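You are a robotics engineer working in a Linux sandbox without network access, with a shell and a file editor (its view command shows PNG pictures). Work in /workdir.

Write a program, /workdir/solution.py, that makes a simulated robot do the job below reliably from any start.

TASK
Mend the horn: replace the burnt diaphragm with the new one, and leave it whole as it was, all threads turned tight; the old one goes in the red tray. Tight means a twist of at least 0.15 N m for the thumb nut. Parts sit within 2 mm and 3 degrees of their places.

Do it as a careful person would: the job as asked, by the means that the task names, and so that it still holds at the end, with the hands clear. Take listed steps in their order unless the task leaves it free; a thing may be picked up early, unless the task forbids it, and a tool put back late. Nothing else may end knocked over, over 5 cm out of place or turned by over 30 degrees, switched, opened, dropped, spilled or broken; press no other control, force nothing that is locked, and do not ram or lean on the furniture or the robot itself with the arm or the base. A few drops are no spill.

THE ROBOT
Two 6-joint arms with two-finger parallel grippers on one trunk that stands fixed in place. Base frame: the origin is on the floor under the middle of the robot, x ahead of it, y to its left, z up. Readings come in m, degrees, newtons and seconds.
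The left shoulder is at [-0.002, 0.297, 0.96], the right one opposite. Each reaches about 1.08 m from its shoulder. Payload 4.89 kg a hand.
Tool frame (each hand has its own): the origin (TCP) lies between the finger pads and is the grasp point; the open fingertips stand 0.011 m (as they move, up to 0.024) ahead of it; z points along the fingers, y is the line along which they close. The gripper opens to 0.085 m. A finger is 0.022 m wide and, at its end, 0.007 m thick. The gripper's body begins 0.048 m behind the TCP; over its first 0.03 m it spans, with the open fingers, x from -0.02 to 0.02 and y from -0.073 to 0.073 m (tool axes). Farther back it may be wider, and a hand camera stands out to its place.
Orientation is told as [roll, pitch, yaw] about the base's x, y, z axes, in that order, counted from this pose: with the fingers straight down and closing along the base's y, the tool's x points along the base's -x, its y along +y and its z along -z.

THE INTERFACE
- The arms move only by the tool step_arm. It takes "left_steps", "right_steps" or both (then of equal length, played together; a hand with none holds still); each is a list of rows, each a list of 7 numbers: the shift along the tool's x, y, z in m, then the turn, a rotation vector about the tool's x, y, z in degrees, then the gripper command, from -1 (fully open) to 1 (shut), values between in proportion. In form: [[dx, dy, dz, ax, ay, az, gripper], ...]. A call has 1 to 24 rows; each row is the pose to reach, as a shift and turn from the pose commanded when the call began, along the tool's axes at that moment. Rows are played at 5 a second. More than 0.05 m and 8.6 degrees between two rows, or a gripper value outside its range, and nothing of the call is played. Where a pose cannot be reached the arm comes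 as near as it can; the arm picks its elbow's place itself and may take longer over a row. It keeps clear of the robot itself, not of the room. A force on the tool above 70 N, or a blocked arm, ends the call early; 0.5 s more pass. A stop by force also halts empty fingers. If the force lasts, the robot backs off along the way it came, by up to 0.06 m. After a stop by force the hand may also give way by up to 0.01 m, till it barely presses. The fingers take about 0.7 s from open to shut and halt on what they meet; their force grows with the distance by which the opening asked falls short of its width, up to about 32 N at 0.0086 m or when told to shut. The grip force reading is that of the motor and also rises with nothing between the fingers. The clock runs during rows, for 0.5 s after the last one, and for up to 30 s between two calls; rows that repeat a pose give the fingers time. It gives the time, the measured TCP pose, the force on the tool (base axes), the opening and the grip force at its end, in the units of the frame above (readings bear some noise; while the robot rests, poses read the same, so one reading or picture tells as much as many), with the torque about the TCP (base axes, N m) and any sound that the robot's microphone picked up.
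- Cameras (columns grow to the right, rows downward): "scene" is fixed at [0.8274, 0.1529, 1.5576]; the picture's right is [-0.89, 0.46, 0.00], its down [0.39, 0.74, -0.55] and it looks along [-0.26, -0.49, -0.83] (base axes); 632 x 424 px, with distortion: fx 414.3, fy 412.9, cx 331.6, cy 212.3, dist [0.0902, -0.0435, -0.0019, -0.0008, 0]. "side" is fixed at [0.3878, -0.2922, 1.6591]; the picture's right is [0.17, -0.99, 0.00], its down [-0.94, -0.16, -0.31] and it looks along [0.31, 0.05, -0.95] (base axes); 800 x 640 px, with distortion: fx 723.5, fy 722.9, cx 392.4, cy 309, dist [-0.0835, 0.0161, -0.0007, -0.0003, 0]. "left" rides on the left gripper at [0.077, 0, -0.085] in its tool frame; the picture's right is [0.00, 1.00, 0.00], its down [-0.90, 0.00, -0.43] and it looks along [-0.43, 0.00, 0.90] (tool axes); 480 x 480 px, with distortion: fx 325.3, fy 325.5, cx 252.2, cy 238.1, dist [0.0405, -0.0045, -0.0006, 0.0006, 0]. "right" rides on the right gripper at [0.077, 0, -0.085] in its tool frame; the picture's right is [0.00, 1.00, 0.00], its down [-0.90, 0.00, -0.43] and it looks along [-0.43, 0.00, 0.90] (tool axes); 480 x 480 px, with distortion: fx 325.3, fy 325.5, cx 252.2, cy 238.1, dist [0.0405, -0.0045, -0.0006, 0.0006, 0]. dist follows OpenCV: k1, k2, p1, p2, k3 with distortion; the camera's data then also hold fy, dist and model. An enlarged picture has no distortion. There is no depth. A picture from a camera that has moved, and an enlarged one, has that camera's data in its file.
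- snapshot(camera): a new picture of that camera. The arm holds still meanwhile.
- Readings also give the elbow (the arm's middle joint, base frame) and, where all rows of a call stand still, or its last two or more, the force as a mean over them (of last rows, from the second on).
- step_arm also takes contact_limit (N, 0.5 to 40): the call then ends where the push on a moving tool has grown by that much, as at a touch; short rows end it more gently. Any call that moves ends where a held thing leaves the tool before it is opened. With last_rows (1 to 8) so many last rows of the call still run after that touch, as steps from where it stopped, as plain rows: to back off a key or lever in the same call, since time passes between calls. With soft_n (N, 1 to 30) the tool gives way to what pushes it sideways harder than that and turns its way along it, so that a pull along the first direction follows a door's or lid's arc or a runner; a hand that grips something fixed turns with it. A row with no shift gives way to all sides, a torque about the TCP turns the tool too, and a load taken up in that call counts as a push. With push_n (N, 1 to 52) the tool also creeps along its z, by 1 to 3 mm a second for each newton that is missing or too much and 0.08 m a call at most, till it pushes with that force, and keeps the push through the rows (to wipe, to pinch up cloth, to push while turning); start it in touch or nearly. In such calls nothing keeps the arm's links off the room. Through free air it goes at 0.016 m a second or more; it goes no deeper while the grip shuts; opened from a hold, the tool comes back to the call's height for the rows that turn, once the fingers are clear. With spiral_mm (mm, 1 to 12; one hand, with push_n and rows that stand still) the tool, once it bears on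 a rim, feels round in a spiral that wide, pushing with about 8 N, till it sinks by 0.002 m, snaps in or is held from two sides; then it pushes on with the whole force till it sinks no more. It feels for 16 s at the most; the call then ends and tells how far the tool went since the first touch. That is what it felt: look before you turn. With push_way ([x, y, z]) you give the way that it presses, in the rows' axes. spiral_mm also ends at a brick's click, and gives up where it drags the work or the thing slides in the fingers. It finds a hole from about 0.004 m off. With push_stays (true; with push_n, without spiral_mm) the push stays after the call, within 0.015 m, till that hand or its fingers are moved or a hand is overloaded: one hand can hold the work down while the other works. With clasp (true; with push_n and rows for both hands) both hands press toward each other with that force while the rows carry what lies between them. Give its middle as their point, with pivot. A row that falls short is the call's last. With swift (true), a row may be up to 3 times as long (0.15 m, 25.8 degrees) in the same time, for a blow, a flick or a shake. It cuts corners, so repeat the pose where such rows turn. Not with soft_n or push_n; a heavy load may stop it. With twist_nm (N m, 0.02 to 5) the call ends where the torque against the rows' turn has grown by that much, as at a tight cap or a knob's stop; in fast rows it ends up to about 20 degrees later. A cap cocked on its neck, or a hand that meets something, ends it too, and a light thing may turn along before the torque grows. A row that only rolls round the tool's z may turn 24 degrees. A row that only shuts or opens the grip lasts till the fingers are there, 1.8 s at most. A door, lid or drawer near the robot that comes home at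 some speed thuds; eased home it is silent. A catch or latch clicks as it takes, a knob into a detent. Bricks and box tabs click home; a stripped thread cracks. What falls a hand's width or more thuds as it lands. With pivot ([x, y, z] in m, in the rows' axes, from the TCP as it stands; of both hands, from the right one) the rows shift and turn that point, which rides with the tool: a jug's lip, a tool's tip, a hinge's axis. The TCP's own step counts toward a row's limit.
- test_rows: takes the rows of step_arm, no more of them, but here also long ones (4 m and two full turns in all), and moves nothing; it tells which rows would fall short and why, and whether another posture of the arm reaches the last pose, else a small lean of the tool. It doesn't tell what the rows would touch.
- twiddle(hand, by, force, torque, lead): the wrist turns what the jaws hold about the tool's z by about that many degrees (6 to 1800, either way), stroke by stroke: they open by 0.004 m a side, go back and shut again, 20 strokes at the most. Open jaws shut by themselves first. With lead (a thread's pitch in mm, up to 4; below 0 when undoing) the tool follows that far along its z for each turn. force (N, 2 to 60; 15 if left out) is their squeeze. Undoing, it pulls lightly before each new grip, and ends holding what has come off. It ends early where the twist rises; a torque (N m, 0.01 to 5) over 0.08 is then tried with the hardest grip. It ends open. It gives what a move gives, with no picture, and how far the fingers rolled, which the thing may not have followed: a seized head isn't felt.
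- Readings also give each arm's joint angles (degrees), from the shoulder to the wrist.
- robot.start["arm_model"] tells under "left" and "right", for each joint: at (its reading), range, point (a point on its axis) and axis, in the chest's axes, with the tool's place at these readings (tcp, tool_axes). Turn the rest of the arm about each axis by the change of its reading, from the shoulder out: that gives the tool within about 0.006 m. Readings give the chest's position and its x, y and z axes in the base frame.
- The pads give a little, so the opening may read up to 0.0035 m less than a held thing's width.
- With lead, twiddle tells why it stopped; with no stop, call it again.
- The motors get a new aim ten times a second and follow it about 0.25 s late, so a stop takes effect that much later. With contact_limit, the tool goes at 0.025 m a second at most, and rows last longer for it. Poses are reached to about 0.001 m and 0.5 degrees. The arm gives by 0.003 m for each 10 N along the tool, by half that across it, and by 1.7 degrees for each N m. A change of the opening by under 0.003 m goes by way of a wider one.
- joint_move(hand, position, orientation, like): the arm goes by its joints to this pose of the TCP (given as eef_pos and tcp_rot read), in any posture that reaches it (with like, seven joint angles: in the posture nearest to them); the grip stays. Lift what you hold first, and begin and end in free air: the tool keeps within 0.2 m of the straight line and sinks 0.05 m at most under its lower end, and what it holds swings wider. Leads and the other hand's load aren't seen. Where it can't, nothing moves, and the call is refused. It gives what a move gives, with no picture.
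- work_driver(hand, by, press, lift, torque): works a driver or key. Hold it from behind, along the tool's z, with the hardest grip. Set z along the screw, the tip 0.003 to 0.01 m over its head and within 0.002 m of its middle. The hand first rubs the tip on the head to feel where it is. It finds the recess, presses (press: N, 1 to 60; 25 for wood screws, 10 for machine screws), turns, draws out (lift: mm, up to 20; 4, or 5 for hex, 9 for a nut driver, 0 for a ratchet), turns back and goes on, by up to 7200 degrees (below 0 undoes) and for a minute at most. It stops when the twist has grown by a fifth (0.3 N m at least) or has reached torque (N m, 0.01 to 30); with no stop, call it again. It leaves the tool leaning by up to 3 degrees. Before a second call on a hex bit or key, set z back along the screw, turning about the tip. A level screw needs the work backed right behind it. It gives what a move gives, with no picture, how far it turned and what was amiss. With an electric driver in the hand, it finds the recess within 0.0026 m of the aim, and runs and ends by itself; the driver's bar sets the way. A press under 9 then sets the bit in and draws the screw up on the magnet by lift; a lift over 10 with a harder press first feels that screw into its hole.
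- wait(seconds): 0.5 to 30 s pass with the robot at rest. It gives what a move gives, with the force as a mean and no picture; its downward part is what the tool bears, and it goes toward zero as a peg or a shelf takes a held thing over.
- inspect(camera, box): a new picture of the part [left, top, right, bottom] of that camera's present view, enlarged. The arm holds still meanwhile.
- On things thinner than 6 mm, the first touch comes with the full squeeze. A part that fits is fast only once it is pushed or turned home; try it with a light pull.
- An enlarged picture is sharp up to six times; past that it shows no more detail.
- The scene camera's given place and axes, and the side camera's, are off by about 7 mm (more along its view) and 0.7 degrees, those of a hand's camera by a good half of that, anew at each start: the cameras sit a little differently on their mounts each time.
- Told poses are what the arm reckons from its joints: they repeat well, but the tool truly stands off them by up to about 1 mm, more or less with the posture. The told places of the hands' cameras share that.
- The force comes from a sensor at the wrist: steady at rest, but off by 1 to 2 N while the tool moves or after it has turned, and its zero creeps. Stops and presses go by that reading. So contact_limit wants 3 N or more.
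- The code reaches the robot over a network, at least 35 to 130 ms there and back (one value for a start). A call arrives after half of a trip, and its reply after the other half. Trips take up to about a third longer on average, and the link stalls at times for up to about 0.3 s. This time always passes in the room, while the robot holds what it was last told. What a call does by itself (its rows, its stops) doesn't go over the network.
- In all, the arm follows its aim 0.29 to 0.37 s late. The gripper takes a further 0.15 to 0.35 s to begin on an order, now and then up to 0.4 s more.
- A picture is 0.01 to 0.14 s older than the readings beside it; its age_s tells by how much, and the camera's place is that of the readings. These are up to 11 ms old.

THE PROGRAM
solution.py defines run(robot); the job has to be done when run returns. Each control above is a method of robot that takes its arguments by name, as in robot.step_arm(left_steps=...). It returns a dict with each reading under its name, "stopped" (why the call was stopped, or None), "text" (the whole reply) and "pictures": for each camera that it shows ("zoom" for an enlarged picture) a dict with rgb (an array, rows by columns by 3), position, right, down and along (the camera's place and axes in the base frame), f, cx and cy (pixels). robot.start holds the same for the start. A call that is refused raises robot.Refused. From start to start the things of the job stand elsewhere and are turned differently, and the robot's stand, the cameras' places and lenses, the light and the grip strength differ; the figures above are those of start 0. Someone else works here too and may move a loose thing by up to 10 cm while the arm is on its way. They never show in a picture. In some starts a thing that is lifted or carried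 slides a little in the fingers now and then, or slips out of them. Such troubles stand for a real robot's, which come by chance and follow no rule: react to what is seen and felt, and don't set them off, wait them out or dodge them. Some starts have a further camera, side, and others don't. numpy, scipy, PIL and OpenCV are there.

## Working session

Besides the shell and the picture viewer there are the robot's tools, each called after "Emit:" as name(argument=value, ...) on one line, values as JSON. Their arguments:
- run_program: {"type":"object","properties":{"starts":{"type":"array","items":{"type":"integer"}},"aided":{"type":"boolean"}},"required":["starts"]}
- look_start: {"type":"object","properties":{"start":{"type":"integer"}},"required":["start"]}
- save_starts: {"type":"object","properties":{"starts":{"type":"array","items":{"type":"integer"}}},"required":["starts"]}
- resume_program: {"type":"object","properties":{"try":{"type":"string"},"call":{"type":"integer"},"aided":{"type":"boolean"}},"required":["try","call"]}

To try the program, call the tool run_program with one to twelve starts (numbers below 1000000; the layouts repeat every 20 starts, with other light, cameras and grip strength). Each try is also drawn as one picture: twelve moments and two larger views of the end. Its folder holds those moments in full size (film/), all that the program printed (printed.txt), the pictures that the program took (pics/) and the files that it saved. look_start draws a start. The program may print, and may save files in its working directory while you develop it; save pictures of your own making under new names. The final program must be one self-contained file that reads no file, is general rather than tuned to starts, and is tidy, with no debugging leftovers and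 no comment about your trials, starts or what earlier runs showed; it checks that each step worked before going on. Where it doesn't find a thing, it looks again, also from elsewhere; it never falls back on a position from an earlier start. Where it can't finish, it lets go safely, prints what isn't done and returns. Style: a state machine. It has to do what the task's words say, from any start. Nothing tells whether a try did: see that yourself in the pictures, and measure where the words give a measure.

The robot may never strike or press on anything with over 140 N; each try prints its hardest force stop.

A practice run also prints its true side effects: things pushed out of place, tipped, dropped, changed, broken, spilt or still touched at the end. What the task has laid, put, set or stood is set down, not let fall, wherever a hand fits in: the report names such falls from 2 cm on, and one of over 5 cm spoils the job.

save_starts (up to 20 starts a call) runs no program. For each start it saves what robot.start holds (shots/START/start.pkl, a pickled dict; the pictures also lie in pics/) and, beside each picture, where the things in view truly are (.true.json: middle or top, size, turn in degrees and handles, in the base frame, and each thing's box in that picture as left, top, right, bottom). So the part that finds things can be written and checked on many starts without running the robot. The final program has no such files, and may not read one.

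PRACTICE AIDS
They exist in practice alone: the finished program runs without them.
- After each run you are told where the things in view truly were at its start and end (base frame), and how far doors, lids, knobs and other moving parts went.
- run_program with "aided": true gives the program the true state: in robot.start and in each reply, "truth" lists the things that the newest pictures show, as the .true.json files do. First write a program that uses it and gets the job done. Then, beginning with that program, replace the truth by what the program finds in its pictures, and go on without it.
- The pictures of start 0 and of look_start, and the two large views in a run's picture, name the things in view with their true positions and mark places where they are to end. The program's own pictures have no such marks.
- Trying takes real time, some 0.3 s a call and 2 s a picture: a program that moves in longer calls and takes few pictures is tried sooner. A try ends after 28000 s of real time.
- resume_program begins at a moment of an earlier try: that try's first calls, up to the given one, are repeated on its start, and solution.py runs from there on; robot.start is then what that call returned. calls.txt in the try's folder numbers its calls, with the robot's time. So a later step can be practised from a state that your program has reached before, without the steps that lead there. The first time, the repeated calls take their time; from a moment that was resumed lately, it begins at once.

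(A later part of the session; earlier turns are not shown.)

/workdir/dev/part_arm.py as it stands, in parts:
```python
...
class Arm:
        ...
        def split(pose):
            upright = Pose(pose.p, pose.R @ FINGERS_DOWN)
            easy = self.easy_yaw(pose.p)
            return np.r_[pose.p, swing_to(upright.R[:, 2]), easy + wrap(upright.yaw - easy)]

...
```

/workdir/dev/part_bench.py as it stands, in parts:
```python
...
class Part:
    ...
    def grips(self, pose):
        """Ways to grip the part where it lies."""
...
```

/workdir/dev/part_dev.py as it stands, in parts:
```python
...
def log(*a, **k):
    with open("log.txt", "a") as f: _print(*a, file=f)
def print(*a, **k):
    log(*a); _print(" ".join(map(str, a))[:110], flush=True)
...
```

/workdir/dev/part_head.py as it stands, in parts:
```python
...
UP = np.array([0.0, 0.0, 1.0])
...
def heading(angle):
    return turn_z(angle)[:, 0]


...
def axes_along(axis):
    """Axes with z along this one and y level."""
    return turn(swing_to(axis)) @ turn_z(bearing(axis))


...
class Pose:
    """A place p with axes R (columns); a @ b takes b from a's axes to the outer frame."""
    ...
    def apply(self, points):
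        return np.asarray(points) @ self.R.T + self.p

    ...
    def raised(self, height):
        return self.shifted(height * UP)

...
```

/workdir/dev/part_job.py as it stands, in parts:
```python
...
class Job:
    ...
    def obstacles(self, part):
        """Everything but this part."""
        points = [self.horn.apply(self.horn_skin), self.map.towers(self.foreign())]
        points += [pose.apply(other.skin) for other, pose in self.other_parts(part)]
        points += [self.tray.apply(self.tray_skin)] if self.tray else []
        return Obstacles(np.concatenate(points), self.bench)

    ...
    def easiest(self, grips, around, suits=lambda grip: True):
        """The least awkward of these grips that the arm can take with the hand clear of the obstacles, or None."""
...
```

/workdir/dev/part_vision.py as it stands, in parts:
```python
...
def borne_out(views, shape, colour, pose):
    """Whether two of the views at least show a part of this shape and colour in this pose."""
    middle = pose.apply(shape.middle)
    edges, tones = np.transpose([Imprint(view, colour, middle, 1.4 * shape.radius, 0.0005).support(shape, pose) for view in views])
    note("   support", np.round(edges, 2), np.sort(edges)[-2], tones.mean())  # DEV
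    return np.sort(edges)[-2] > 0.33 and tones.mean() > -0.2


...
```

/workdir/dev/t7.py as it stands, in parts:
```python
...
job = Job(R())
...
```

Emit:
run_program(starts=[49,54,43,45,47,55,56,40,69,42])

```text
start 49: the program ran to its end; ended at 642 s after 313 calls; force stops 0; side effects: none; picture: runs/024_start49/film.png
truly, at the start (base frame, m): horn driver middle [0.851, 0.171, 0.76], turned -4.0 degrees; new diaphragm middle [0.771, 0.374, 0.729], turned 177.0 degrees; back cover middle [0.851, 0.171, 0.794], turned -4.0 degrees; thumb nut middle [0.809, 0.174, 0.803], turned -4.0 degrees; thumb nut middle [0.893, 0.168, 0.803], turned -4.0 degrees; tray top [0.994, 0.043, 0.724], turned -39.0 degrees; electric cross screwdriver middle [0.532, 0.552, 0.879], turned 45.0 degrees; way bar (green end pushed in: it drives in; red: o middle [0.536, 0.549, 0.828], slid to 0.005 (shut -0.005, open 0.005); cross screwdriver middle [0.591, 0.612, 0.821], turned 45.0 degrees; electric cross screwdriver shaft middle [0.532, 0.553, 0.775], turned to 0.0 degrees (shut 0.0, open 360.0); tool block middle [0.562, 0.583, 0.755], turned 45.0 degrees; dome tweeter middle [0.421, 0.58, 0.734], turned -45.0 degrees
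truly, at the end (base frame, m): horn driver middle [0.851, 0.171, 0.76], turned -5.0 degrees; new diaphragm middle [0.85, 0.171, 0.787], turned 164.0 degrees; back cover middle [0.85, 0.171, 0.794], turned -5.0 degrees; thumb nut middle [0.809, 0.175, 0.803], turned -30.0 degrees; thumb nut middle [0.893, 0.168, 0.803], turned -23.0 degrees; burnt diaphragm middle [0.986, 0.045, 0.733], turned -14.0 degrees; tray top [0.994, 0.043, 0.724], turned -39.0 degrees; leaflet middle [1.043, 0.378, 0.853], turned -44.0 degrees; red tray middle [0.994, 0.043, 0.732], turned -39.0 degrees
truly, parts that move: way bar (green end pushed in: it drives in; red: o slides from -5 (shut) to 5 (open) mm: 5 at the start, 5 to 5 on the way, 5 at the end; electric cross screwdriver shaft turns from 0 (shut) to 360 (open) degrees: 0 at the start, 0 to 0 on the way, 0 at the end
The horn is mended.

start 54: the program ran to its end; ended at 648 s after 333 calls; force stops 0; side effects: none; picture: runs/024_start54/film.png
truly, at the start (base frame, m): horn driver middle [0.76, -0.156, 0.76], turned -139.0 degrees; new diaphragm middle [0.889, 0.074, 0.729], turned 53.0 degrees; back cover middle [0.76, -0.156, 0.794], turned -139.0 degrees; thumb nut middle [0.792, -0.129, 0.803], turned -139.0 degrees; thumb nut middle [0.729, -0.184, 0.803], turned -139.0 degrees; tray top [0.72, -0.381, 0.724], turned -114.0 degrees; electric cross screwdriver middle [0.817, 0.264, 0.879], turned 0.0 degrees; way bar (green end pushed in: it drives in; red: o middle [0.817, 0.259, 0.828], slid to 0.005 (shut -0.005, open 0.005); red tray middle [0.72, -0.381, 0.732], turned -114.0 degrees; cross screwdriver middle [0.901, 0.265, 0.821], turned 0.0 degrees; tool block middle [0.86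, 0.265, 0.755], turned 0.0 degrees; dome tweeter middle [0.758, 0.362, 0.734], turned -90.0 degrees; screw block middle [0.675, 0.41, 0.73], turned -90.0 degrees
truly, at the end (base frame, m): horn driver middle [0.761, -0.156, 0.76], turned -139.0 degrees; new diaphragm middle [0.761, -0.156, 0.787], turned 71.0 degrees; back cover middle [0.761, -0.156, 0.794], turned -139.0 degrees; thumb nut middle [0.792, -0.128, 0.803], turned -173.0 degrees; thumb nut middle [0.729, -0.183, 0.803], turned -148.0 degrees; burnt diaphragm middle [0.719, -0.382, 0.733], turned 172.0 degrees; tray top [0.72, -0.381, 0.724], turned -114.0 degrees; red tray middle [0.72, -0.381, 0.732], turned -114.0 degrees; leaflet middle [1.134, -0.186, 0.853], turned -82.0 degrees; electric cross screwdriver middle [0.817, 0.264, 0.879], turned 0.0 degrees
truly, parts that move: way bar (green end pushed in: it drives in; red: o slides from -5 (shut) to 5 (open) mm: 5 at the start, 5 to 5 on the way, 5 at the end; electric cross screwdriver shaft turns from 0 (shut) to 360 (open) degrees: 0 at the start, 0 to 0 on the way, 0 at the end
The horn is mended.

start 43: the program ran to its end; ended at 656 s after 337 calls; force stops 0; side effects: none; picture: runs/024_start43/film.png
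truly, at the start (base frame, m): horn driver middle [0.719, -0.129, 0.76], turned -77.0 degrees; new diaphragm middle [0.806, 0.022, 0.729], turned 49.0 degrees; back cover middle [0.719, -0.129, 0.794], turned -77.0 degrees; thumb nut middle [0.71, -0.088, 0.803], turned -77.0 degrees; thumb nut middle [0.729, -0.17, 0.803], turned -77.0 degrees; tray top [0.705, -0.427, 0.724], turned -75.0 degrees; electric cross screwdriver middle [0.717, 0.264, 0.879], turned 0.0 degrees; way bar (green end pushed in: it drives in; red: o middle [0.717, 0.259, 0.828], slid to 0.005 (shut -0.005, open 0.005); red tray middle [0.705, -0.427, 0.732], turned -75.0 degrees; electric cross screwdriver shaft middle [0.717, 0.265, 0.775], turned to 0.0 degrees (shut 0.0, open 360.0); cross screwdriver middle [0.801, 0.265, 0.821], turned 0.0 degrees; tool block middle [0.76, 0.265, 0.755], turned 0.0 degrees; woofer screw middle [0.575, 0.359, 0.742], turned -90.0 degrees; woofer screw middle [0.575, 0.393, 0.742], turned -90.0 degrees; dome tweeter middle [0.658, 0.362, 0.734], turned -90.0 degrees
truly, at the end (base frame, m): horn driver middle [0.719, -0.128, 0.76], turned -77.0 degrees; new diaphragm middle [0.719, -0.128, 0.787], turned -51.0 degrees; back cover middle [0.719, -0.128, 0.794], turned -77.0 degrees; thumb nut middle [0.71, -0.087, 0.803], turned -71.0 degrees; thumb nut middle [0.729, -0.169, 0.803], turned -108.0 degrees; burnt diaphragm middle [0.703, -0.426, 0.733], turned -12.0 degrees; tray top [0.705, -0.427, 0.724], turned -75.0 degrees; leaflet middle [1.021, -0.242, 0.853], turned -80.0 degrees; electric cross screwdriver middle [0.717, 0.264, 0.879], turned 0.0 degrees; red tray middle [0.705, -0.427, 0.732], turned -75.0 degrees; way bar (green end pushed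 in: it drives in; red: o middle [0.717, 0.259, 0.828], slid to 0.005 (shut -0.005, open 0.005); woofer screw middle [0.575, 0.393, 0.742], turned -90.0 degrees; woofer screw middle [0.575, 0.359, 0.742], turned -90.0 degrees; cross screwdriver middle [0.801, 0.265, 0.821], turned 0.0 degrees
truly, parts that move: way bar (green end pushed in: it drives in; red: o slides from -5 (shut) to 5 (open) mm: 5 at the start, 5 to 5 on the way, 5 at the end; electric cross screwdriver shaft turns from 0 (shut) to 360 (open) degrees: 0 at the start, 0 to 0 on the way, 0 at the end
The horn is mended.

start 45: the program ran to its end; ended at 593 s after 299 calls; force stops 0; side effects: none; picture: runs/024_start45/film.png
truly, at the start (base frame, m): horn driver middle [0.635, -0.188, 0.76], turned -77.0 degrees; new diaphragm middle [0.858, -0.059, 0.729], turned 66.0 degrees; back cover middle [0.635, -0.188, 0.794], turned -77.0 degrees; thumb nut middle [0.626, -0.147, 0.803], turned -77.0 degrees; thumb nut middle [0.644, -0.229, 0.803], turned -77.0 degrees; tray top [0.797, -0.442, 0.724], turned -63.0 degrees; electric cross screwdriver middle [0.717, 0.264, 0.879], turned 0.0 degrees; way bar (green end pushed in: it drives in; red: o middle [0.717, 0.259, 0.828], slid to 0.005 (shut -0.005, open 0.005); electric cross screwdriver shaft middle [0.717, 0.265, 0.775], turned to 0.0 degrees (shut 0.0, open 360.0); cross screwdriver middle [0.801, 0.265, 0.821], turned 0.0 degrees; tool block middle [0.76, 0.265, 0.755], turned 0.0 degrees; woofer screw middle [0.575, 0.359, 0.742], turned -90.0 degrees; red tray middle [0.797, -0.442, 0.732], turned -63.0 degrees; dome tweeter middle [0.658, 0.362, 0.734], turned -90.0 degrees
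truly, at the end (base frame, m): horn driver middle [0.635, -0.188, 0.76], turned -77.0 degrees; new diaphragm middle [0.634, -0.188, 0.787], turned -25.0 degrees; back cover middle [0.634, -0.187, 0.794], turned -77.0 degrees; thumb nut middle [0.625, -0.147, 0.803], turned -53.0 degrees; thumb nut middle [0.644, -0.229, 0.803], turned -62.0 degrees; burnt diaphragm middle [0.795, -0.442, 0.733], turned -13.0 degrees; tray top [0.797, -0.442, 0.724], turned -63.0 degrees; red tray middle [0.797, -0.442, 0.732], turned -63.0 degrees; electric cross screwdriver middle [0.717, 0.264, 0.879], turned 0.0 degrees; woofer screw middle [0.575, 0.359, 0.742], turned -90.0 degrees
truly, parts that move: way bar (green end pushed in: it drives in; red: o slides from -5 (shut) to 5 (open) mm: 5 at the start, 5 to 5 on the way, 5 at the end; electric cross screwdriver shaft turns from 0 (shut) to 360 (open) degrees: 0 at the start, 0 to 0 on the way, 0 at the end
The horn is mended.

start 47: the program ran to its end; ended at 628 s after 317 calls; force stops 0; side effects: none; picture: runs/024_start47/film.png
truly, at the start (base frame, m): horn driver middle [0.662, -0.26, 0.76], turned -88.0 degrees; new diaphragm middle [0.607, -0.134, 0.729], turned 169.0 degrees; back cover middle [0.662, -0.26, 0.794], turned -88.0 degrees; thumb nut middle [0.661, -0.218, 0.803], turned -88.0 degrees; thumb nut middle [0.663, -0.302, 0.803], turned -88.0 degrees; tray top [0.7, -0.443, 0.724], turned -67.0 degrees; electric cross screwdriver middle [0.617, 0.264, 0.879], turned 0.0 degrees; way bar (green end pushed in: it drives in; red: o middle [0.617, 0.259, 0.828], slid to 0.005 (shut -0.005, open 0.005); cross screwdriver middle [0.701, 0.265, 0.821], turned 0.0 degrees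; electric cross screwdriver shaft middle [0.617, 0.264, 0.775], turned to 0.0 degrees (shut 0.0, open 360.0); tool block middle [0.66, 0.265, 0.755], turned 0.0 degrees
truly, at the end (base frame, m): horn driver middle [0.662, -0.26, 0.76], turned -89.0 degrees; new diaphragm middle [0.662, -0.26, 0.787], turned -116.0 degrees; back cover middle [0.663, -0.26, 0.794], turned -89.0 degrees; thumb nut middle [0.661, -0.218, 0.803], turned -121.0 degrees; thumb nut middle [0.663, -0.302, 0.803], turned -111.0 degrees; burnt diaphragm middle [0.699, -0.443, 0.733], turned 167.0 degrees; tray top [0.7, -0.443, 0.724], turned -67.0 degrees; leaflet middle [0.902, -0.162, 0.853], turned -94.0 degrees; red tray middle [0.7, -0.443, 0.732], turned -67.0 degrees; electric cross screwdriver middle [0.617, 0.264, 0.879], turned 0.0 degrees; way bar (green end pushed in: it drives in; red: o middle [0.617, 0.259, 0.828], slid to 0.005 (shut -0.005, open 0.005); bass port middle [0.48, 0.532, 0.746], turned -90.0 degrees; screw block middle [0.475, 0.41, 0.73], turned -90.0 degrees; bass port middle [0.48, 0.6, 0.746], turned -90.0 degrees; dome midrange middle [0.568, 0.447, 0.739], turned -90.0 degrees; dome tweeter middle [0.558, 0.362, 0.734], turned -90.0 degrees
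truly, parts that move: way bar (green end pushed in: it drives in; red: o slides from -5 (shut) to 5 (open) mm: 5 at the start, 5 to 5 on the way, 5 at the end; electric cross screwdriver shaft turns from 0 (shut) to 360 (open) degrees: 0 at the start, 0 to 0 on the way, 0 at the end
The horn is mended.

start 55: the program ran to its end; ended at 679 s after 345 calls; force stops 0; side effects: none; picture: runs/024_start55/film.png
truly, at the start (base frame, m): horn driver middle [0.565, -0.288, 0.76], turned -115.0 degrees; new diaphragm middle [0.74, -0.15, 0.729], turned -153.0 degrees; back cover middle [0.565, -0.288, 0.794], turned -115.0 degrees; thumb nut middle [0.582, -0.25, 0.803], turned -115.0 degrees; thumb nut middle [0.547, -0.326, 0.803], turned -115.0 degrees; tray top [0.636, -0.503, 0.724], turned -68.0 degrees; electric cross screwdriver middle [0.667, 0.164, 0.879], turned 0.0 degrees; way bar (green end pushed in: it drives in; red: o middle [0.667, 0.159, 0.828], slid to 0.005 (shut -0.005, open 0.005); cross screwdriver middle [0.751, 0.165, 0.821], turned 0.0 degrees; electric cross screwdriver shaft middle [0.667, 0.165, 0.775], turned to 0.0 degrees (shut 0.0, open 360.0); red tray middle [0.636, -0.503, 0.732], turned -68.0 degrees; tool block middle [0.71, 0.165, 0.755], turned 0.0 degrees; woofer screw middle [0.525, 0.259, 0.742], turned -90.0 degrees; dome tweeter middle [0.608, 0.262, 0.734], turned -90.0 degrees; woofer screw middle [0.525, 0.293, 0.742], turned -90.0 degrees
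truly, at the end (base frame, m): horn driver middle [0.565, -0.288, 0.76], turned -115.0 degrees; new diaphragm middle [0.565, -0.288, 0.787], turned -105.0 degrees; back cover middle [0.564, -0.288, 0.794], turned -115.0 degrees; thumb nut middle [0.582, -0.25, 0.803], turned 153.0 degrees; thumb nut middle [0.547, -0.326, 0.803], turned -96.0 degrees; burnt diaphragm middle [0.636, -0.503, 0.733], turned 160.0 degrees; tray top [0.636, -0.503, 0.724], turned -68.0 degrees; red tray middle [0.636, -0.503, 0.732], turned -68.0 degrees; bass port middle [0.53, 0.432, 0.746], turned -90.0 degrees; bass port middle [0.53, 0.5, 0.746], turned -90.0 degrees; woofer screw middle [0.525, 0.361, 0.742], turned -90.0 degrees; woofer screw middle [0.525, 0.327, 0.742], turned -90.0 degrees; woofer screw middle [0.525, 0.293, 0.742], turned -90.0 degrees; leaflet middle [0.949, -0.326, 0.853], turned -76.0 degrees
truly, parts that move: way bar (green end pushed in: it drives in; red: o slides from -5 (shut) to 5 (open) mm: 5 at the start, 5 to 5 on the way, 5 at the end; electric cross screwdriver shaft turns from 0 (shut) to 360 (open) degrees: 0 at the start, 0 to 0 on the way, 0 at the end
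While trying to start the second nut: the fingers missed the thumb nut 2
The horn is mended.

start 56: the program ran to its end; ended at 648 s after 307 calls; force stops 0; side effects: none; picture: runs/024_start56/film.png
truly, at the start (base frame, m): horn driver middle [0.737, -0.218, 0.76], turned -140.0 degrees; new diaphragm middle [0.693, -0.008, 0.729], turned -55.0 degrees; back cover middle [0.737, -0.218, 0.794], turned -140.0 degrees; thumb nut middle [0.769, -0.191, 0.803], turned -140.0 degrees; thumb nut middle [0.704, -0.245, 0.803], turned -140.0 degrees; tray top [0.67, -0.502, 0.724], turned -64.0 degrees; electric cross screwdriver middle [0.717, 0.214, 0.879], turned 0.0 degrees; way bar (green end pushed in: it drives in; red: o middle [0.717, 0.209, 0.828], slid to 0.005 (shut -0.005, open 0.005); electric cross screwdriver shaft middle [0.717, 0.215, 0.775], turned to 0.0 degrees (shut 0.0, open 360.0); cross screwdriver middle [0.801, 0.215, 0.821], turned 0.0 degrees; woofer screw middle [0.575, 0.309, 0.742], turned -90.0 degrees; tool block middle [0.76, 0.215, 0.755], turned 0.0 degrees; woofer screw middle [0.575, 0.343, 0.742], turned -90.0 degrees; dome tweeter middle [0.658, 0.312, 0.734], turned -90.0 degrees; red tray middle [0.67, -0.502, 0.732], turned -64.0 degrees; screw block middle [0.575, 0.36, 0.73], turned -90.0 degrees
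truly, at the end (base frame, m): horn driver middle [0.736, -0.217, 0.76], turned -140.0 degrees; new diaphragm middle [0.737, -0.217, 0.787], turned -35.0 degrees; back cover middle [0.737, -0.217, 0.794], turned -140.0 degrees; thumb nut middle [0.769, -0.19, 0.803], turned -167.0 degrees; thumb nut middle [0.704, -0.244, 0.803], turned -160.0 degrees; burnt diaphragm middle [0.669, -0.502, 0.733], turned 160.0 degrees; tray top [0.67, -0.502, 0.724], turned -64.0 degrees; leaflet middle [0.986, -0.24, 0.853], turned -88.0 degrees; red tray middle [0.67, -0.502, 0.732], turned -64.0 degrees; bass port middle [0.58, 0.482, 0.746], turned -90.0 degrees; woofer screw middle [0.575, 0.377, 0.742], turned -90.0 degrees; woofer screw middle [0.575, 0.343, 0.742], turned -90.0 degrees
truly, parts that move: way bar (green end pushed in: it drives in; red: o slides from -5 (shut) to 5 (open) mm: 5 at the start, 5 to 5 on the way, 5 at the end; electric cross screwdriver shaft turns from 0 (shut) to 360 (open) degrees: 0 at the start, 0 to 0 on the way, 0 at the end
The horn is mended.

start 40: the program ran to its end; ended at 644 s after 325 calls; force stops 0; side effects: none; picture: runs/024_start40/film.png
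truly, at the start (base frame, m): horn driver middle [0.688, -0.218, 0.76], turned -73.0 degrees; new diaphragm middle [0.744, -0.06, 0.729], turned 29.0 degrees; back cover middle [0.688, -0.218, 0.794], turned -73.0 degrees; thumb nut middle [0.676, -0.178, 0.803], turned -73.0 degrees; thumb nut middle [0.7, -0.258, 0.803], turned -73.0 degrees; tray top [0.658, -0.492, 0.724], turned -64.0 degrees; electric cross screwdriver middle [0.717, 0.214, 0.879], turned 0.0 degrees; red tray middle [0.658, -0.492, 0.732], turned -64.0 degrees; way bar (green end pushed in: it drives in; red: o middle [0.717, 0.209, 0.828], slid to 0.005 (shut -0.005, open 0.005); cross screwdriver middle [0.801, 0.215, 0.821], turned 0.0 degrees; electric cross screwdriver shaft middle [0.717, 0.215, 0.775], turned to 0.0 degrees (shut 0.0, open 360.0); woofer screw middle [0.575, 0.309, 0.742], turned -90.0 degrees; tool block middle [0.76, 0.215, 0.755], turned 0.0 degrees; woofer screw middle [0.575, 0.343, 0.742], turned -90.0 degrees; dome tweeter middle [0.658, 0.312, 0.734], turned -90.0 degrees
truly, at the end (base frame, m): horn driver middle [0.688, -0.218, 0.76], turned -73.0 degrees; new diaphragm middle [0.689, -0.217, 0.787], turned -58.0 degrees; back cover middle [0.688, -0.218, 0.794], turned -73.0 degrees; thumb nut middle [0.676, -0.178, 0.803], turned -55.0 degrees; thumb nut middle [0.7, -0.258, 0.803], turned -116.0 degrees; burnt diaphragm middle [0.658, -0.493, 0.733], turned -19.0 degrees; tray top [0.658, -0.492, 0.724], turned -64.0 degrees; leaflet middle [0.964, -0.227, 0.853], turned -100.0 degrees; red tray middle [0.658, -0.492, 0.732], turned -64.0 degrees; bass port middle [0.58, 0.482, 0.746], turned -90.0 degrees; woofer screw middle [0.575, 0.411, 0.742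], turned -90.0 degrees; woofer screw middle [0.575, 0.377, 0.742], turned -90.0 degrees; woofer screw middle [0.575, 0.343, 0.742], turned -90.0 degrees
truly, parts that move: way bar (green end pushed in: it drives in; red: o slides from -5 (shut) to 5 (open) mm: 5 at the start, 5 to 5 on the way, 5 at the end; electric cross screwdriver shaft turns from 0 (shut) to 360 (open) degrees: 0 at the start, 0 to 0 on the way, 0 at the end
The horn is mended.

start 69: the program ran to its end; ended at 643 s after 319 calls; force stops 0; side effects: none; picture: runs/024_start69/film.png
truly, at the start (base frame, m): horn driver middle [0.851, 0.171, 0.76], turned -4.0 degrees; new diaphragm middle [0.771, 0.374, 0.729], turned 177.0 degrees; back cover middle [0.851, 0.171, 0.794], turned -4.0 degrees; thumb nut middle [0.809, 0.175, 0.803], turned -4.0 degrees; thumb nut middle [0.893, 0.168, 0.803], turned -4.0 degrees; tray top [0.994, 0.043, 0.724], turned -39.0 degrees; electric cross screwdriver middle [0.532, 0.552, 0.879], turned 45.0 degrees; way bar (green end pushed in: it drives in; red: o middle [0.536, 0.549, 0.828], slid to 0.005 (shut -0.005, open 0.005); cross screwdriver middle [0.591, 0.613, 0.821], turned 45.0 degrees; electric cross screwdriver shaft middle [0.532, 0.553, 0.775], turned to 0.0 degrees (shut 0.0, open 360.0); tool block middle [0.562, 0.583, 0.755], turned 45.0 degrees; woofer screw middle [0.365, 0.519, 0.742], turned -45.0 degrees; dome tweeter middle [0.421, 0.58, 0.734], turned -45.0 degrees; screw block middle [0.329, 0.555, 0.73], turned -45.0 degrees; dome midrange middle [0.368, 0.647, 0.739], turned -45.0 degrees
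truly, at the end (base frame, m): horn driver middle [0.851, 0.171, 0.76], turned -4.0 degrees; new diaphragm middle [0.851, 0.172, 0.787], turned 164.0 degrees; back cover middle [0.851, 0.172, 0.794], turned -4.0 degrees; thumb nut middle [0.809, 0.174, 0.803], turned -34.0 degrees; thumb nut middle [0.893, 0.168, 0.803], turned -22.0 degrees; burnt diaphragm middle [0.986, 0.046, 0.733], turned -14.0 degrees; tray top [0.994, 0.043, 0.724], turned -39.0 degrees; leaflet middle [1.043, 0.379, 0.853], turned -44.0 degrees; red tray middle [0.994, 0.043, 0.732], turned -39.0 degrees
truly, parts that move: way bar (green end pushed in: it drives in; red: o slides from -5 (shut) to 5 (open) mm: 5 at the start, 5 to 5 on the way, 5 at the end; electric cross screwdriver shaft turns from 0 (shut) to 360 (open) degrees: 0 at the start, 0 to 0 on the way, 0 at the end
The horn is mended.

start 42: the program ran to its end; ended at 808 s after 415 calls; force stops 0; side effects: none; picture: runs/024_start42/film.png
truly, at the start (base frame, m): horn driver middle [0.626, 0.324, 0.76], turned -93.0 degrees; new diaphragm middle [0.884, 0.356, 0.729], turned -54.0 degrees; back cover middle [0.626, 0.324, 0.794], turned -93.0 degrees; thumb nut middle [0.628, 0.366, 0.803], turned -93.0 degrees; thumb nut middle [0.624, 0.282, 0.803], turned -93.0 degrees; tray top [0.832, 0.22, 0.724], turned -28.0 degrees; electric cross screwdriver middle [0.391, 0.694, 0.879], turned 45.0 degrees; way bar (green end pushed in: it drives in; red: o middle [0.394, 0.69, 0.828], slid to 0.005 (shut -0.005, open 0.005); cross screwdriver middle [0.45, 0.754, 0.821], turned 45.0 degrees; electric cross screwdriver shaft middle [0.391, 0.694, 0.775], turned to 0.0 degrees (shut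 0.0, open 360.0); tool block middle [0.421, 0.725, 0.755], turned 45.0 degrees; dome tweeter middle [0.28, 0.721, 0.734], turned -45.0 degrees
truly, at the end (base frame, m): horn driver middle [0.626, 0.324, 0.76], turned -93.0 degrees; new diaphragm middle [0.627, 0.324, 0.787], turned 75.0 degrees; back cover middle [0.627, 0.324, 0.794], turned -93.0 degrees; thumb nut middle [0.628, 0.366, 0.803], turned -119.0 degrees; thumb nut middle [0.624, 0.282, 0.803], turned -121.0 degrees; burnt diaphragm middle [0.833, 0.22, 0.733], turned 175.0 degrees; tray top [0.832, 0.22, 0.724], turned -28.0 degrees; sanding disc middle [0.605, -0.662, 0.94], turned to 0.0 degrees (shut 0.0, open 360.0); red tray middle [0.832, 0.22, 0.732], turned -28.0 degrees; leaflet middle [0.952, 0.507, 0.853], turned -45.0 degrees; sander switch middle [0.548, -0.657, 0.815], turned to -12.0 degrees (shut -12.0, open 12.0)
truly, parts that move: way bar (green end pushed in: it drives in; red: o slides from -5 (shut) to 5 (open) mm: 5 at the start, 5 to 5 on the way, 5 at the end; electric cross screwdriver shaft turns from 0 (shut) to 360 (open) degrees: 0 at the start, 0 to 0 on the way, 0 at the end; sanding disc turns from 0 (shut) to 360 (open) degrees: 0 at the start, 0 to 0 on the way, 0 at the end; sander switch turns from -12 (shut) to 12 (open) degrees: -12 at the start, -12 to -12 on the way, -12 at the end
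While trying to seat the new diaphragm: stopped in row 11 (left hand): the held thing left the tool; the comma
The horn is mended.
```

```bash
cd /workdir && cat > dev/summ.py <<'E'
import sys,re,glob,numpy as np
for d in sorted(glob.glob('/workdir/runs/%s_start*'%sys.argv[1]),key=lambda d:int(d.split('start')[1])):
    L=open(d+'/log.txt').read().replace('\n  0.','  0.').replace('\n 0.',' 0.').split('\n')
    def sh(key,pat):
        v=[float(m.group(1)) for l in L if l.startswith('   '+key) for m in [re.search(pat,l)] if m]
        return '%.2f'%min(v) if v else '-'
    tw=[l.split()[-2:] for l in (x.replace(']',' ') for x in L if 'twists' in x)]
    print(d.split('/')[-1],'mount',sh('mount',r'\) ([\d.]+) #'),'nut',sh('nut on',r'\) ([\d.]+) off'),'horn',sh('horn',r'\) ([\d.]+) '),sh('horn',r'\) [\d.]+ ([\d.]+)'),'meas',sh('measure',r'\) ([\d.]+) #'),'hold',sh('hold',r'tight \(.*?\) ([\d.]+)'),
      'tw',' '.join(t[0] for t in tw),'| slid',sum('SLID' in l for l in L),'push',sum('push on' in l for l in L),'touch',sum('   touch' in l for l in L),'loc',sum('LOCATE' in l for l in L),'setb',sum(l.startswith('While') for l in L),L[-2][:30])
E
python3 dev/summ.py 024; grep -B8 -A12 "While" runs/024_start55/log.txt | cut -c1-200;  grep -B3 -A22 "While" runs/024_start42/log.txt | cut -c1-200; grep -h SOUND runs/024*/log.txt | cut -c1-100 | head
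```

```text
024_start40 mount 0.88 nut 0.84 horn 0.81 0.78 meas 0.91 hold 0.89 tw 0.22 [0.27 0.27 | slid 0 push 0 touch 8 loc 0 setb 0 The horn is mended.
024_start42 mount 0.84 nut 0.91 horn 0.78 0.86 meas 0.00 hold 0.89 tw 0.29 0.25 | slid 0 push 0 touch 11 loc 4 setb 1 The horn is mended.
024_start43 mount 0.86 nut 0.91 horn 0.75 0.81 meas 0.93 hold 0.88 tw 0.16 [0.3 0.23 [0.32 | slid 0 push 0 touch 8 loc 0 setb 0 The horn is mended.
024_start45 mount 0.84 nut 0.89 horn 0.73 0.74 meas 0.94 hold 0.88 tw 0.31 0.24 | slid 0 push 0 touch 8 loc 0 setb 0 The horn is mended.
024_start47 mount 0.84 nut 0.90 horn 0.81 0.78 meas 0.85 hold 0.85 tw 0.27 0.26 | slid 0 push 1 touch 8 loc 0 setb 0 The horn is mended.
024_start49 mount 0.85 nut 0.91 horn 0.76 0.82 meas 0.94 hold 0.90 tw 0.25 0.29 | slid 0 push 0 touch 8 loc 0 setb 0 The horn is mended.
024_start54 mount 0.87 nut 0.92 horn 0.82 0.66 meas 0.91 hold 0.92 tw 0.25 0.27 | slid 0 push 0 touch 9 loc 0 setb 0 The horn is mended.
024_start55 mount 0.86 nut 0.87 horn 0.79 0.78 meas 0.89 hold 0.87 tw 0.3 0.29 | slid 0 push 0 touch 9 loc 1 setb 1 The horn is mended.
024_start56 mount 0.90 nut 0.92 horn 0.82 0.83 meas 0.92 hold 0.86 tw 0.24 0.25 | slid 0 push 0 touch 8 loc 0 setb 0 The horn is mended.
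024_start69 mount 0.81 nut 0.90 horn 0.73 0.78 meas 0.38 hold 0.89 tw 0.25 0.25 | slid 0 push 0 touch 8 loc 1 setb 0 The horn is mended.
   twists [0.1  0.08 0.07 0.05 0.03 0.01 0.01] roll -140.00 [0.   0.01 0.02 0.02 0.02 0.02 0.02 0.03 0.03 0.03 0.04 0.04 0.14 0.2
 0.3  0.31] 
   nut on stud (546.8 -326.1 787.8|-0.0 -0.0 y-115.8) 0.96 off seat [ 0.43 -0.37  0.62] #27
== 15 start the second nut t=473.2 calls=238
   grip thumb nut 2 (697.3 -364.3 720.2|0.0 0.0 y31.0) cost 0.63 (697.3 -364.3 763.7|0.0 0.0 y-12.7) in hand (0.0 -0.0 43.5|0.0 0.0 y-43.8) 23.40 
   measure thumb nut 2 (697.2 -364.2 720.2|0.0 0.0 y31.0) 0.96 #28
   grip thumb nut 2 (697.2 -364.2 720.2|0.0 0.0 y31.0) cost 0.10 (697.2 -364.2 763.7|0.0 0.0 y-5.4) in hand (0.0 -0.0 43.5|0.0 0.0 y-36.4) 23.40 
   opening 0.00 
While trying to start the second nut: the fingers missed the thumb nut 2
   REPLY None (697.6 -363.7 808.9|0.1 -0.3 y-5.0) 0.04 calls 248 
== 15 start the second nut t=491.0 calls=248
   LOCATE thumb nut 2 at [ 599. -389.  740.] 0.03 -> middle [ 593.8 -394.8  731.5] tilt 91 dir 32 match 0.00 #29 TRUE []
   support [0.45 0.46 0.42] 0.4498977 0.9163866 
   grip thumb nut 2 (580.2 -403.2 731.8|46.8 -75.7 y32.4) cost 199.79 (609.9 -391.7 753.1|-4.9 33.8 y-144.3) in hand (-15.5 0.0 35.0|0.0 -60.0 y-164.3) 23.40 
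   lay thumb nut 2 cost 43.30 (666.8 -184.3 751.1|53.5 27.2 y-63.1) -> (656.6 -164.1 720.2|0.0 0.0 y101.2) 
   touch -1.50 xy off [ 0.1 -0. ] [0.5, -0.4, 0.1] 
   measure thumb nut 2 (656.6 -164.4 720.2|0.0 0.0 y101.2) 0.89 #30
   grip thumb nut 2 (656.6 -164.4 720.2|0.0 0.0 y101.2) cost 0.29 (656.6 -164.4 763.7|0.0 0.0 y14.8) in hand (0.0 -0.0 43.5|0.0 0.0 y-86.5) 23.40 
   measure thumb nut 2 (656.3 -163.2 720.2|0.0 0.0 y101.2) 0.94 #31
   grip thumb nut 2 (656.3 -163.2 720.2|0.0 0.0 y101.2) cost 0.52 (656.3 -163.2 763.7|0.0 0.0 y6.8) in hand (0.0 -0.0 43.5|0.0 0.0 y-94.5) 23.40 
   horn (563.8 -287.8 720.0|-0.0 -0.0 y-115.7) 0.89 0.78 #32
   measure new diaphragm (774.2 356.0 720.6|0.0 0.0 y-26.9) 1.00 #20
   grip new diaphragm (774.2 356.0 720.6|0.0 0.0 y-26.9) cost 0.51 (774.2 356.0 749.0|0.0 0.0 y10.2) in hand (-0.0 -0.0 28.4|0.0 0.0 y37.1) 46.00 
   SOUND 181 heard: thud
While trying to seat the new diaphragm: stopped in row 11 (left hand): the held thing left the tool; the commanded pose is now the measured one
   REPLY stopped in row 11 (left hand): the held thing left the tool; the commanded pose is now the measured one (638.0 345.5 880.4|-0.1 -0.4 y80.8) 0.00 calls 181 
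== 11 seat the new diaphragm t=371.7 calls=181
   LOST new diaphragm at (638.0 345.5 880.4|-0.1 -0.4 y80.8) 0.00 
   LOCATE new diaphragm at [626. 324. 806.] 0.06 -> middle [622.2 318.4 771.4] tilt 161 dir -71 match 0.00 #21 TRUE []
   support [0. 0. 0.] 1.3716099e-18 -9.462081e-20 
   LOCATE new diaphragm at [723. 361. 741.] 0.03 -> middle [715.3 358.9 728.6] tilt 171 dir -149 match 0.00 #22 TRUE []
   support [0.67 0.59 0.67] 0.6682636 0.8190806 
   grip new diaphragm (716.5 359.6 738.0|-4.5 7.4 y19.1) cost 259.32 (724.2 355.1 751.5|28.0 38.8 y-47.1) in hand (-4.2 0.0 15.6|0.0 -45.0 y-62.7) 46.00 
   lay new diaphragm cost 180.09 (723.6 109.5 751.6|12.3 -43.3 y15.9) -> (737.1 113.3 743.5|-24.6 86.6 y-46.8) 
   touch 2.10 xy off [0.6 0.2] [0.0, 0.2, 1.2] 
   LOCATE new diaphragm at [746. 118. 741.] 0.03 -> middle [744.3 119.1 743.2] tilt 90 dir 18 match 0.00 #23 TRUE []
   support [0.38 0.35 0.37] 0.3744239 0.24123855 
   grip new diaphragm (735.3 116.1 743.2|-28.5 85.4 y-46.8) cost 147.20 (753.5 122.2 759.2|-9.5 28.5 y-161.5) in hand (-8.7 0.0 23.4|-0.0 -60.0 y-114.7) 46.00 
   lay new diaphragm cost 43.37 (729.9 433.9 742.7|52.7 28.6 y-61.5) -> (722.2 447.9 723.5|0.0 0.0 y53.2) 
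   touch -0.30 xy off [0.1 0.1] [-0.3, 0.1, 0.5] 
   measure new diaphragm (721.5 450.5 720.3|0.0 0.0 y53.3) 1.00 #24
   grip new diaphragm (721.5 450.5 720.3|0.0 0.0 y53.3) cost 0.71 (721.5 450.5 748.8|0.0 0.0 y6.6) in hand (-0.0 -0.0 28.4|0.0 0.0 y-46.7) 46.00 
   measure new diaphragm (720.8 451.3 720.4|0.0 0.0 y53.3) 0.98 #25
   grip new diaphragm (720.8 451.3 720.4|0.0 0.0 y53.3) cost 0.01 (720.8 451.3 748.9|0.0 0.0 y13.8) in hand (-0.0 -0.0 28.4|0.0 0.0 y-39.4) 46.00 
   horn (626.3 323.9 720.5|0.0 -0.0 y-93.1) 1.00 0.92 #26
   hold new diaphragm expected (-0.0 -0.0 28.4|0.0 0.0 y-39.4) tight (0.1 0.4 28.4|0.0 -0.0 y-39.4) 0.93 free (-0.2 0.4 28.7|-0.1 -0.4 y-39.4) 0.91 
       #27
   SOUND 181 heard: thud
```

```bash
cd /workdir && sed -i 's/np.sort(edges)\[-2\] > 0.33/np.sort(edges)[-2] > 0.31/' dev/part_vision.py && cat > dev/t13.py <<'E'
# NO-GRIP rates near the horn
exec(open('/workdir/dev/t7.py').read().split("around = T")[0])
from multiprocessing import Pool
job.new.pose=None
def case(a):
    name,r,seed=a
    rng=np.random.default_rng(seed); ang=rng.uniform(0,360); d=rng.uniform(0,360)
    xy=job.horn.p+r*heading(ang)
    part={"nut":job.nuts[0],"dia":job.new,"cov":job.cover}[name[:3]]
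    job.mounted={job.cover,job.nuts[1]} if part is job.nuts[0] else set()
    tilt={"up":0,"lie":75,"side":90,"down":180}[name[4:]]
    R=axes_along(np.sin(np.radians(tilt))*heading(d)+np.cos(np.radians(tilt))*UP)
    pose=Pose(xy,R)@Pose(-part.body.middle)
    pts=pose.apply(part.skin); allp=np.vstack([pts,pose.apply(part.body.points)])
    rad=np.linalg.norm((allp-job.horn.p)[:,:2],axis=1)
    if r<0.05: floor=np.where(rad<0.028,0.0834,np.where(rad<0.052,0.067,0)) if part is job.nuts[0] else np.where(rad<0.052,0.063,0)
    else:
        if rad.min()<0.052: return None
        floor=np.where(rad<0.078,0.006,0)
    pose=pose.raised((0.72+floor-allp[:,2]).max())
    g=job.easiest(part.grips(pose),job.obstacles(part))
    return -1 if g is None else g.cost
with Pool(2) as p:
  for name,rs in (("nut up",(0.0,0.04,0.066,0.09)),("nut lie",(0.0,0.066,0.08,0.1)),("nut side",(0.0,0.07,0.09)),("nut down",(0.0,0.04,0.066,0.09)),("dia up",(0.0,0.02,0.077,0.102)),("dia down",(0.02,0.077,0.102)),("dia side",(0.07,0.09,0.11)),("cov up",(0.106,0.131))):
    for r in rs:
        v=[x for x in p.map(case,[(name,r,s) for s in range(16)]) if x is not None]
        print(name,r,"n",len(v),"none",sum(x<0 for x in v),np.round(sorted(x for x in v if x>=0)).astype(int))
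E
time python3 dev/t13.py
```

```text
nut up 0.0 n 16 none 0 [1 1 1 1 1 1 1 1 1 1 1 1 1 1 1 1]
nut up 0.04 n 16 none 0 [ 0  0  0  0  0  0  0  1  1  1  1  1  1 15 21 51]
nut up 0.066 n 16 none 0 [15 15 16 16 16 17 17 18 19 19 20 20 21 22 22 25]
nut up 0.09 n 16 none 0 [0 0 0 1 1 1 1 2 3 3 3 4 5 5 5 6]
nut lie 0.0 n 16 none 0 [129 130 130 130 131 131 131 136 137 139 143 146 148 153 180 205]
nut lie 0.066 n 4 none 1 [207 295 302]
nut lie 0.08 n 16 none 0 [129 131 134 137 155 160 214 221 230 244 253 253 281 281 282 289]
nut lie 0.1 n 16 none 0 [129 129 130 132 133 183 186 202 205 207 208 209 211 212 240 281]
nut side 0.0 n 16 none 0 [140 141 143 143 145 147 147 148 149 150 160 166 169 202 203 204]
nut side 0.07 n 10 none 0 [135 137 173 197 205 232 243 249 254 259]
nut side 0.09 n 16 none 0 [141 144 148 162 172 205 205 208 217 217 226 232 240 242 243 246]
nut down 0.0 n 16 none 0 [270 270 270 270 270 270 270 270 270 270 270 270 270 270 270 270]
nut down 0.04 n 16 none 3 [267 270 270 271 278 290 338 338 341 343 351 373 378]
nut down 0.066 n 16 none 0 [294 296 297 297 300 302 312 340 341 341 342 344 348 350 351 351]
nut down 0.09 n 16 none 0 [268 270 271 272 272 273 273 278 279 283 283 332 332 334 335 336]
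dia up 0.0 n 16 none 0 [4 4 4 4 4 4 4 4 4 4 4 4 4 4 4 4]
dia up 0.02 n 16 none 0 [1 1 1 1 1 2 2 2 2 2 4 4 4 4 4 5]
dia up 0.077 n 16 none 0 [0 1 1 1 2 3 3 4 5 5 5 6 6 6 7 8]
dia up 0.102 n 16 none 0 [ 0  1  1  1  1  1  2  2  3  3  3  4  4  5 16 17]
dia down 0.02 n 16 none 0 [228 228 228 228 228 228 228 229 229 229 229 230 231 231 231 231]
dia down 0.077 n 16 none 0 [228 228 231 231 232 233 233 234 234 234 240 242 255 298 300 302]
dia down 0.102 n 16 none 0 [229 229 229 229 229 229 231 231 233 234 234 235 235 235 287 305]
dia side 0.07 n 7 none 0 [136 138 176 210 213 223 226]
dia side 0.09 n 16 none 0 [133 134 137 148 169 173 179 182 198 199 200 202 205 208 232 236]
dia side 0.11 n 16 none 0 [133 133 134 134 141 146 153 162 177 179 203 205 205 208 208 241]
cov up 0.106 n 16 none 0 [  0   0   0   1   1   1   1   2   2   3   3   5 105 105 114 117]
cov up 0.131 n 16 none 0 [  0   0   0   0   0   0   0   0   0   0   1  21  33 105 112 112]
real	1m5.560s
user	2m3.817s
sys	0m0.243s
```

```bash
cd /workdir; ls; ls dev; wc -l dev/part_*.py solution.py; cat dev/build.sh; cat dev/chaos.py
```

```text
__pycache__
dev
pics
runs
shots
solution.py
start0
summ.py
build.sh
chaos.py
colors.py
crop.py
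ed.py
exp1.py
exp2.py
exp3.py
geo.py
lib0.py
mont.py
old1
old2
old3
part_arm.py
part_bench.py
part_dev.py
part_head.py
part_job.py
part_vision.py
state_tmp.txt
summ.py
t1.py
t10.py
t11.py
t12.py
t13.py
t2.py
t3.py
t4.py
t5.py
t6.py
t7.py
t8.py
t9.py
vt.py
   204 dev/part_arm.py
   161 dev/part_bench.py
   105 dev/part_dev.py
   119 dev/part_head.py
   773 dev/part_job.py
   526 dev/part_vision.py
  1888 solution.py
  3776 total
#!/bin/bash
# build.sh [final | RESUME_STATE_FILE]
cd /workdir
if [ "$1" = final ]; then cat dev/part_{head,vision,arm,bench,job}.py | grep -v '# DEV$' > solution.py
else cat dev/part_{head,vision,arm,bench,job,dev}.py > solution.py
  if [ -n "$1" ]; then echo "RESUME = '$(cat $1)'" >> solution.py; fi
fi
python3 -m py_compile solution.py && wc -l solution.py

import random, time
CHAOS = dict(seed=1, p=0.45, most=5)
def experiment(job, states, index):
    rng = random.Random(int(abs(job.arms[0].base).sum() * 1e6) + int(job.robot.start["pictures"]["right"]["rgb"].sum()) + CHAOS["seed"])
    plain = Arm.send
    C = dict(held=None, left=None, drops=0)
    def send(self, poses, openings=None, **limits):
        if job.held is not C["held"]:
            C["held"], C["left"] = job.held, None
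            if job.held and C["drops"] < CHAOS["most"] and rng.random() < CHAOS["p"]:
                C["left"] = rng.uniform(0, 26)
        if job.held and C["left"] is not None and self.asked_opening == 0 and not limits and not openings:
            if C["left"] < len(poses):
                k = min(int(C["left"]), 20); C["left"] = None; C["drops"] += 1
                log("   CHAOS drop of", job.held.name, "at", _fmt(poses[k]))
                plain(self, (poses + poses[-1:] * 4)[:k + 4], [0.0] * k + [job.grip_width + 0.016] * 4)
                plain(self, [self.aim] * 4, [0.0] * 4)
                raise Setback("CHAOS")
            C["left"] -= len(poses)
        return plain(self, poses, openings, **limits)
    Arm.send = send
    return job, states, index
```

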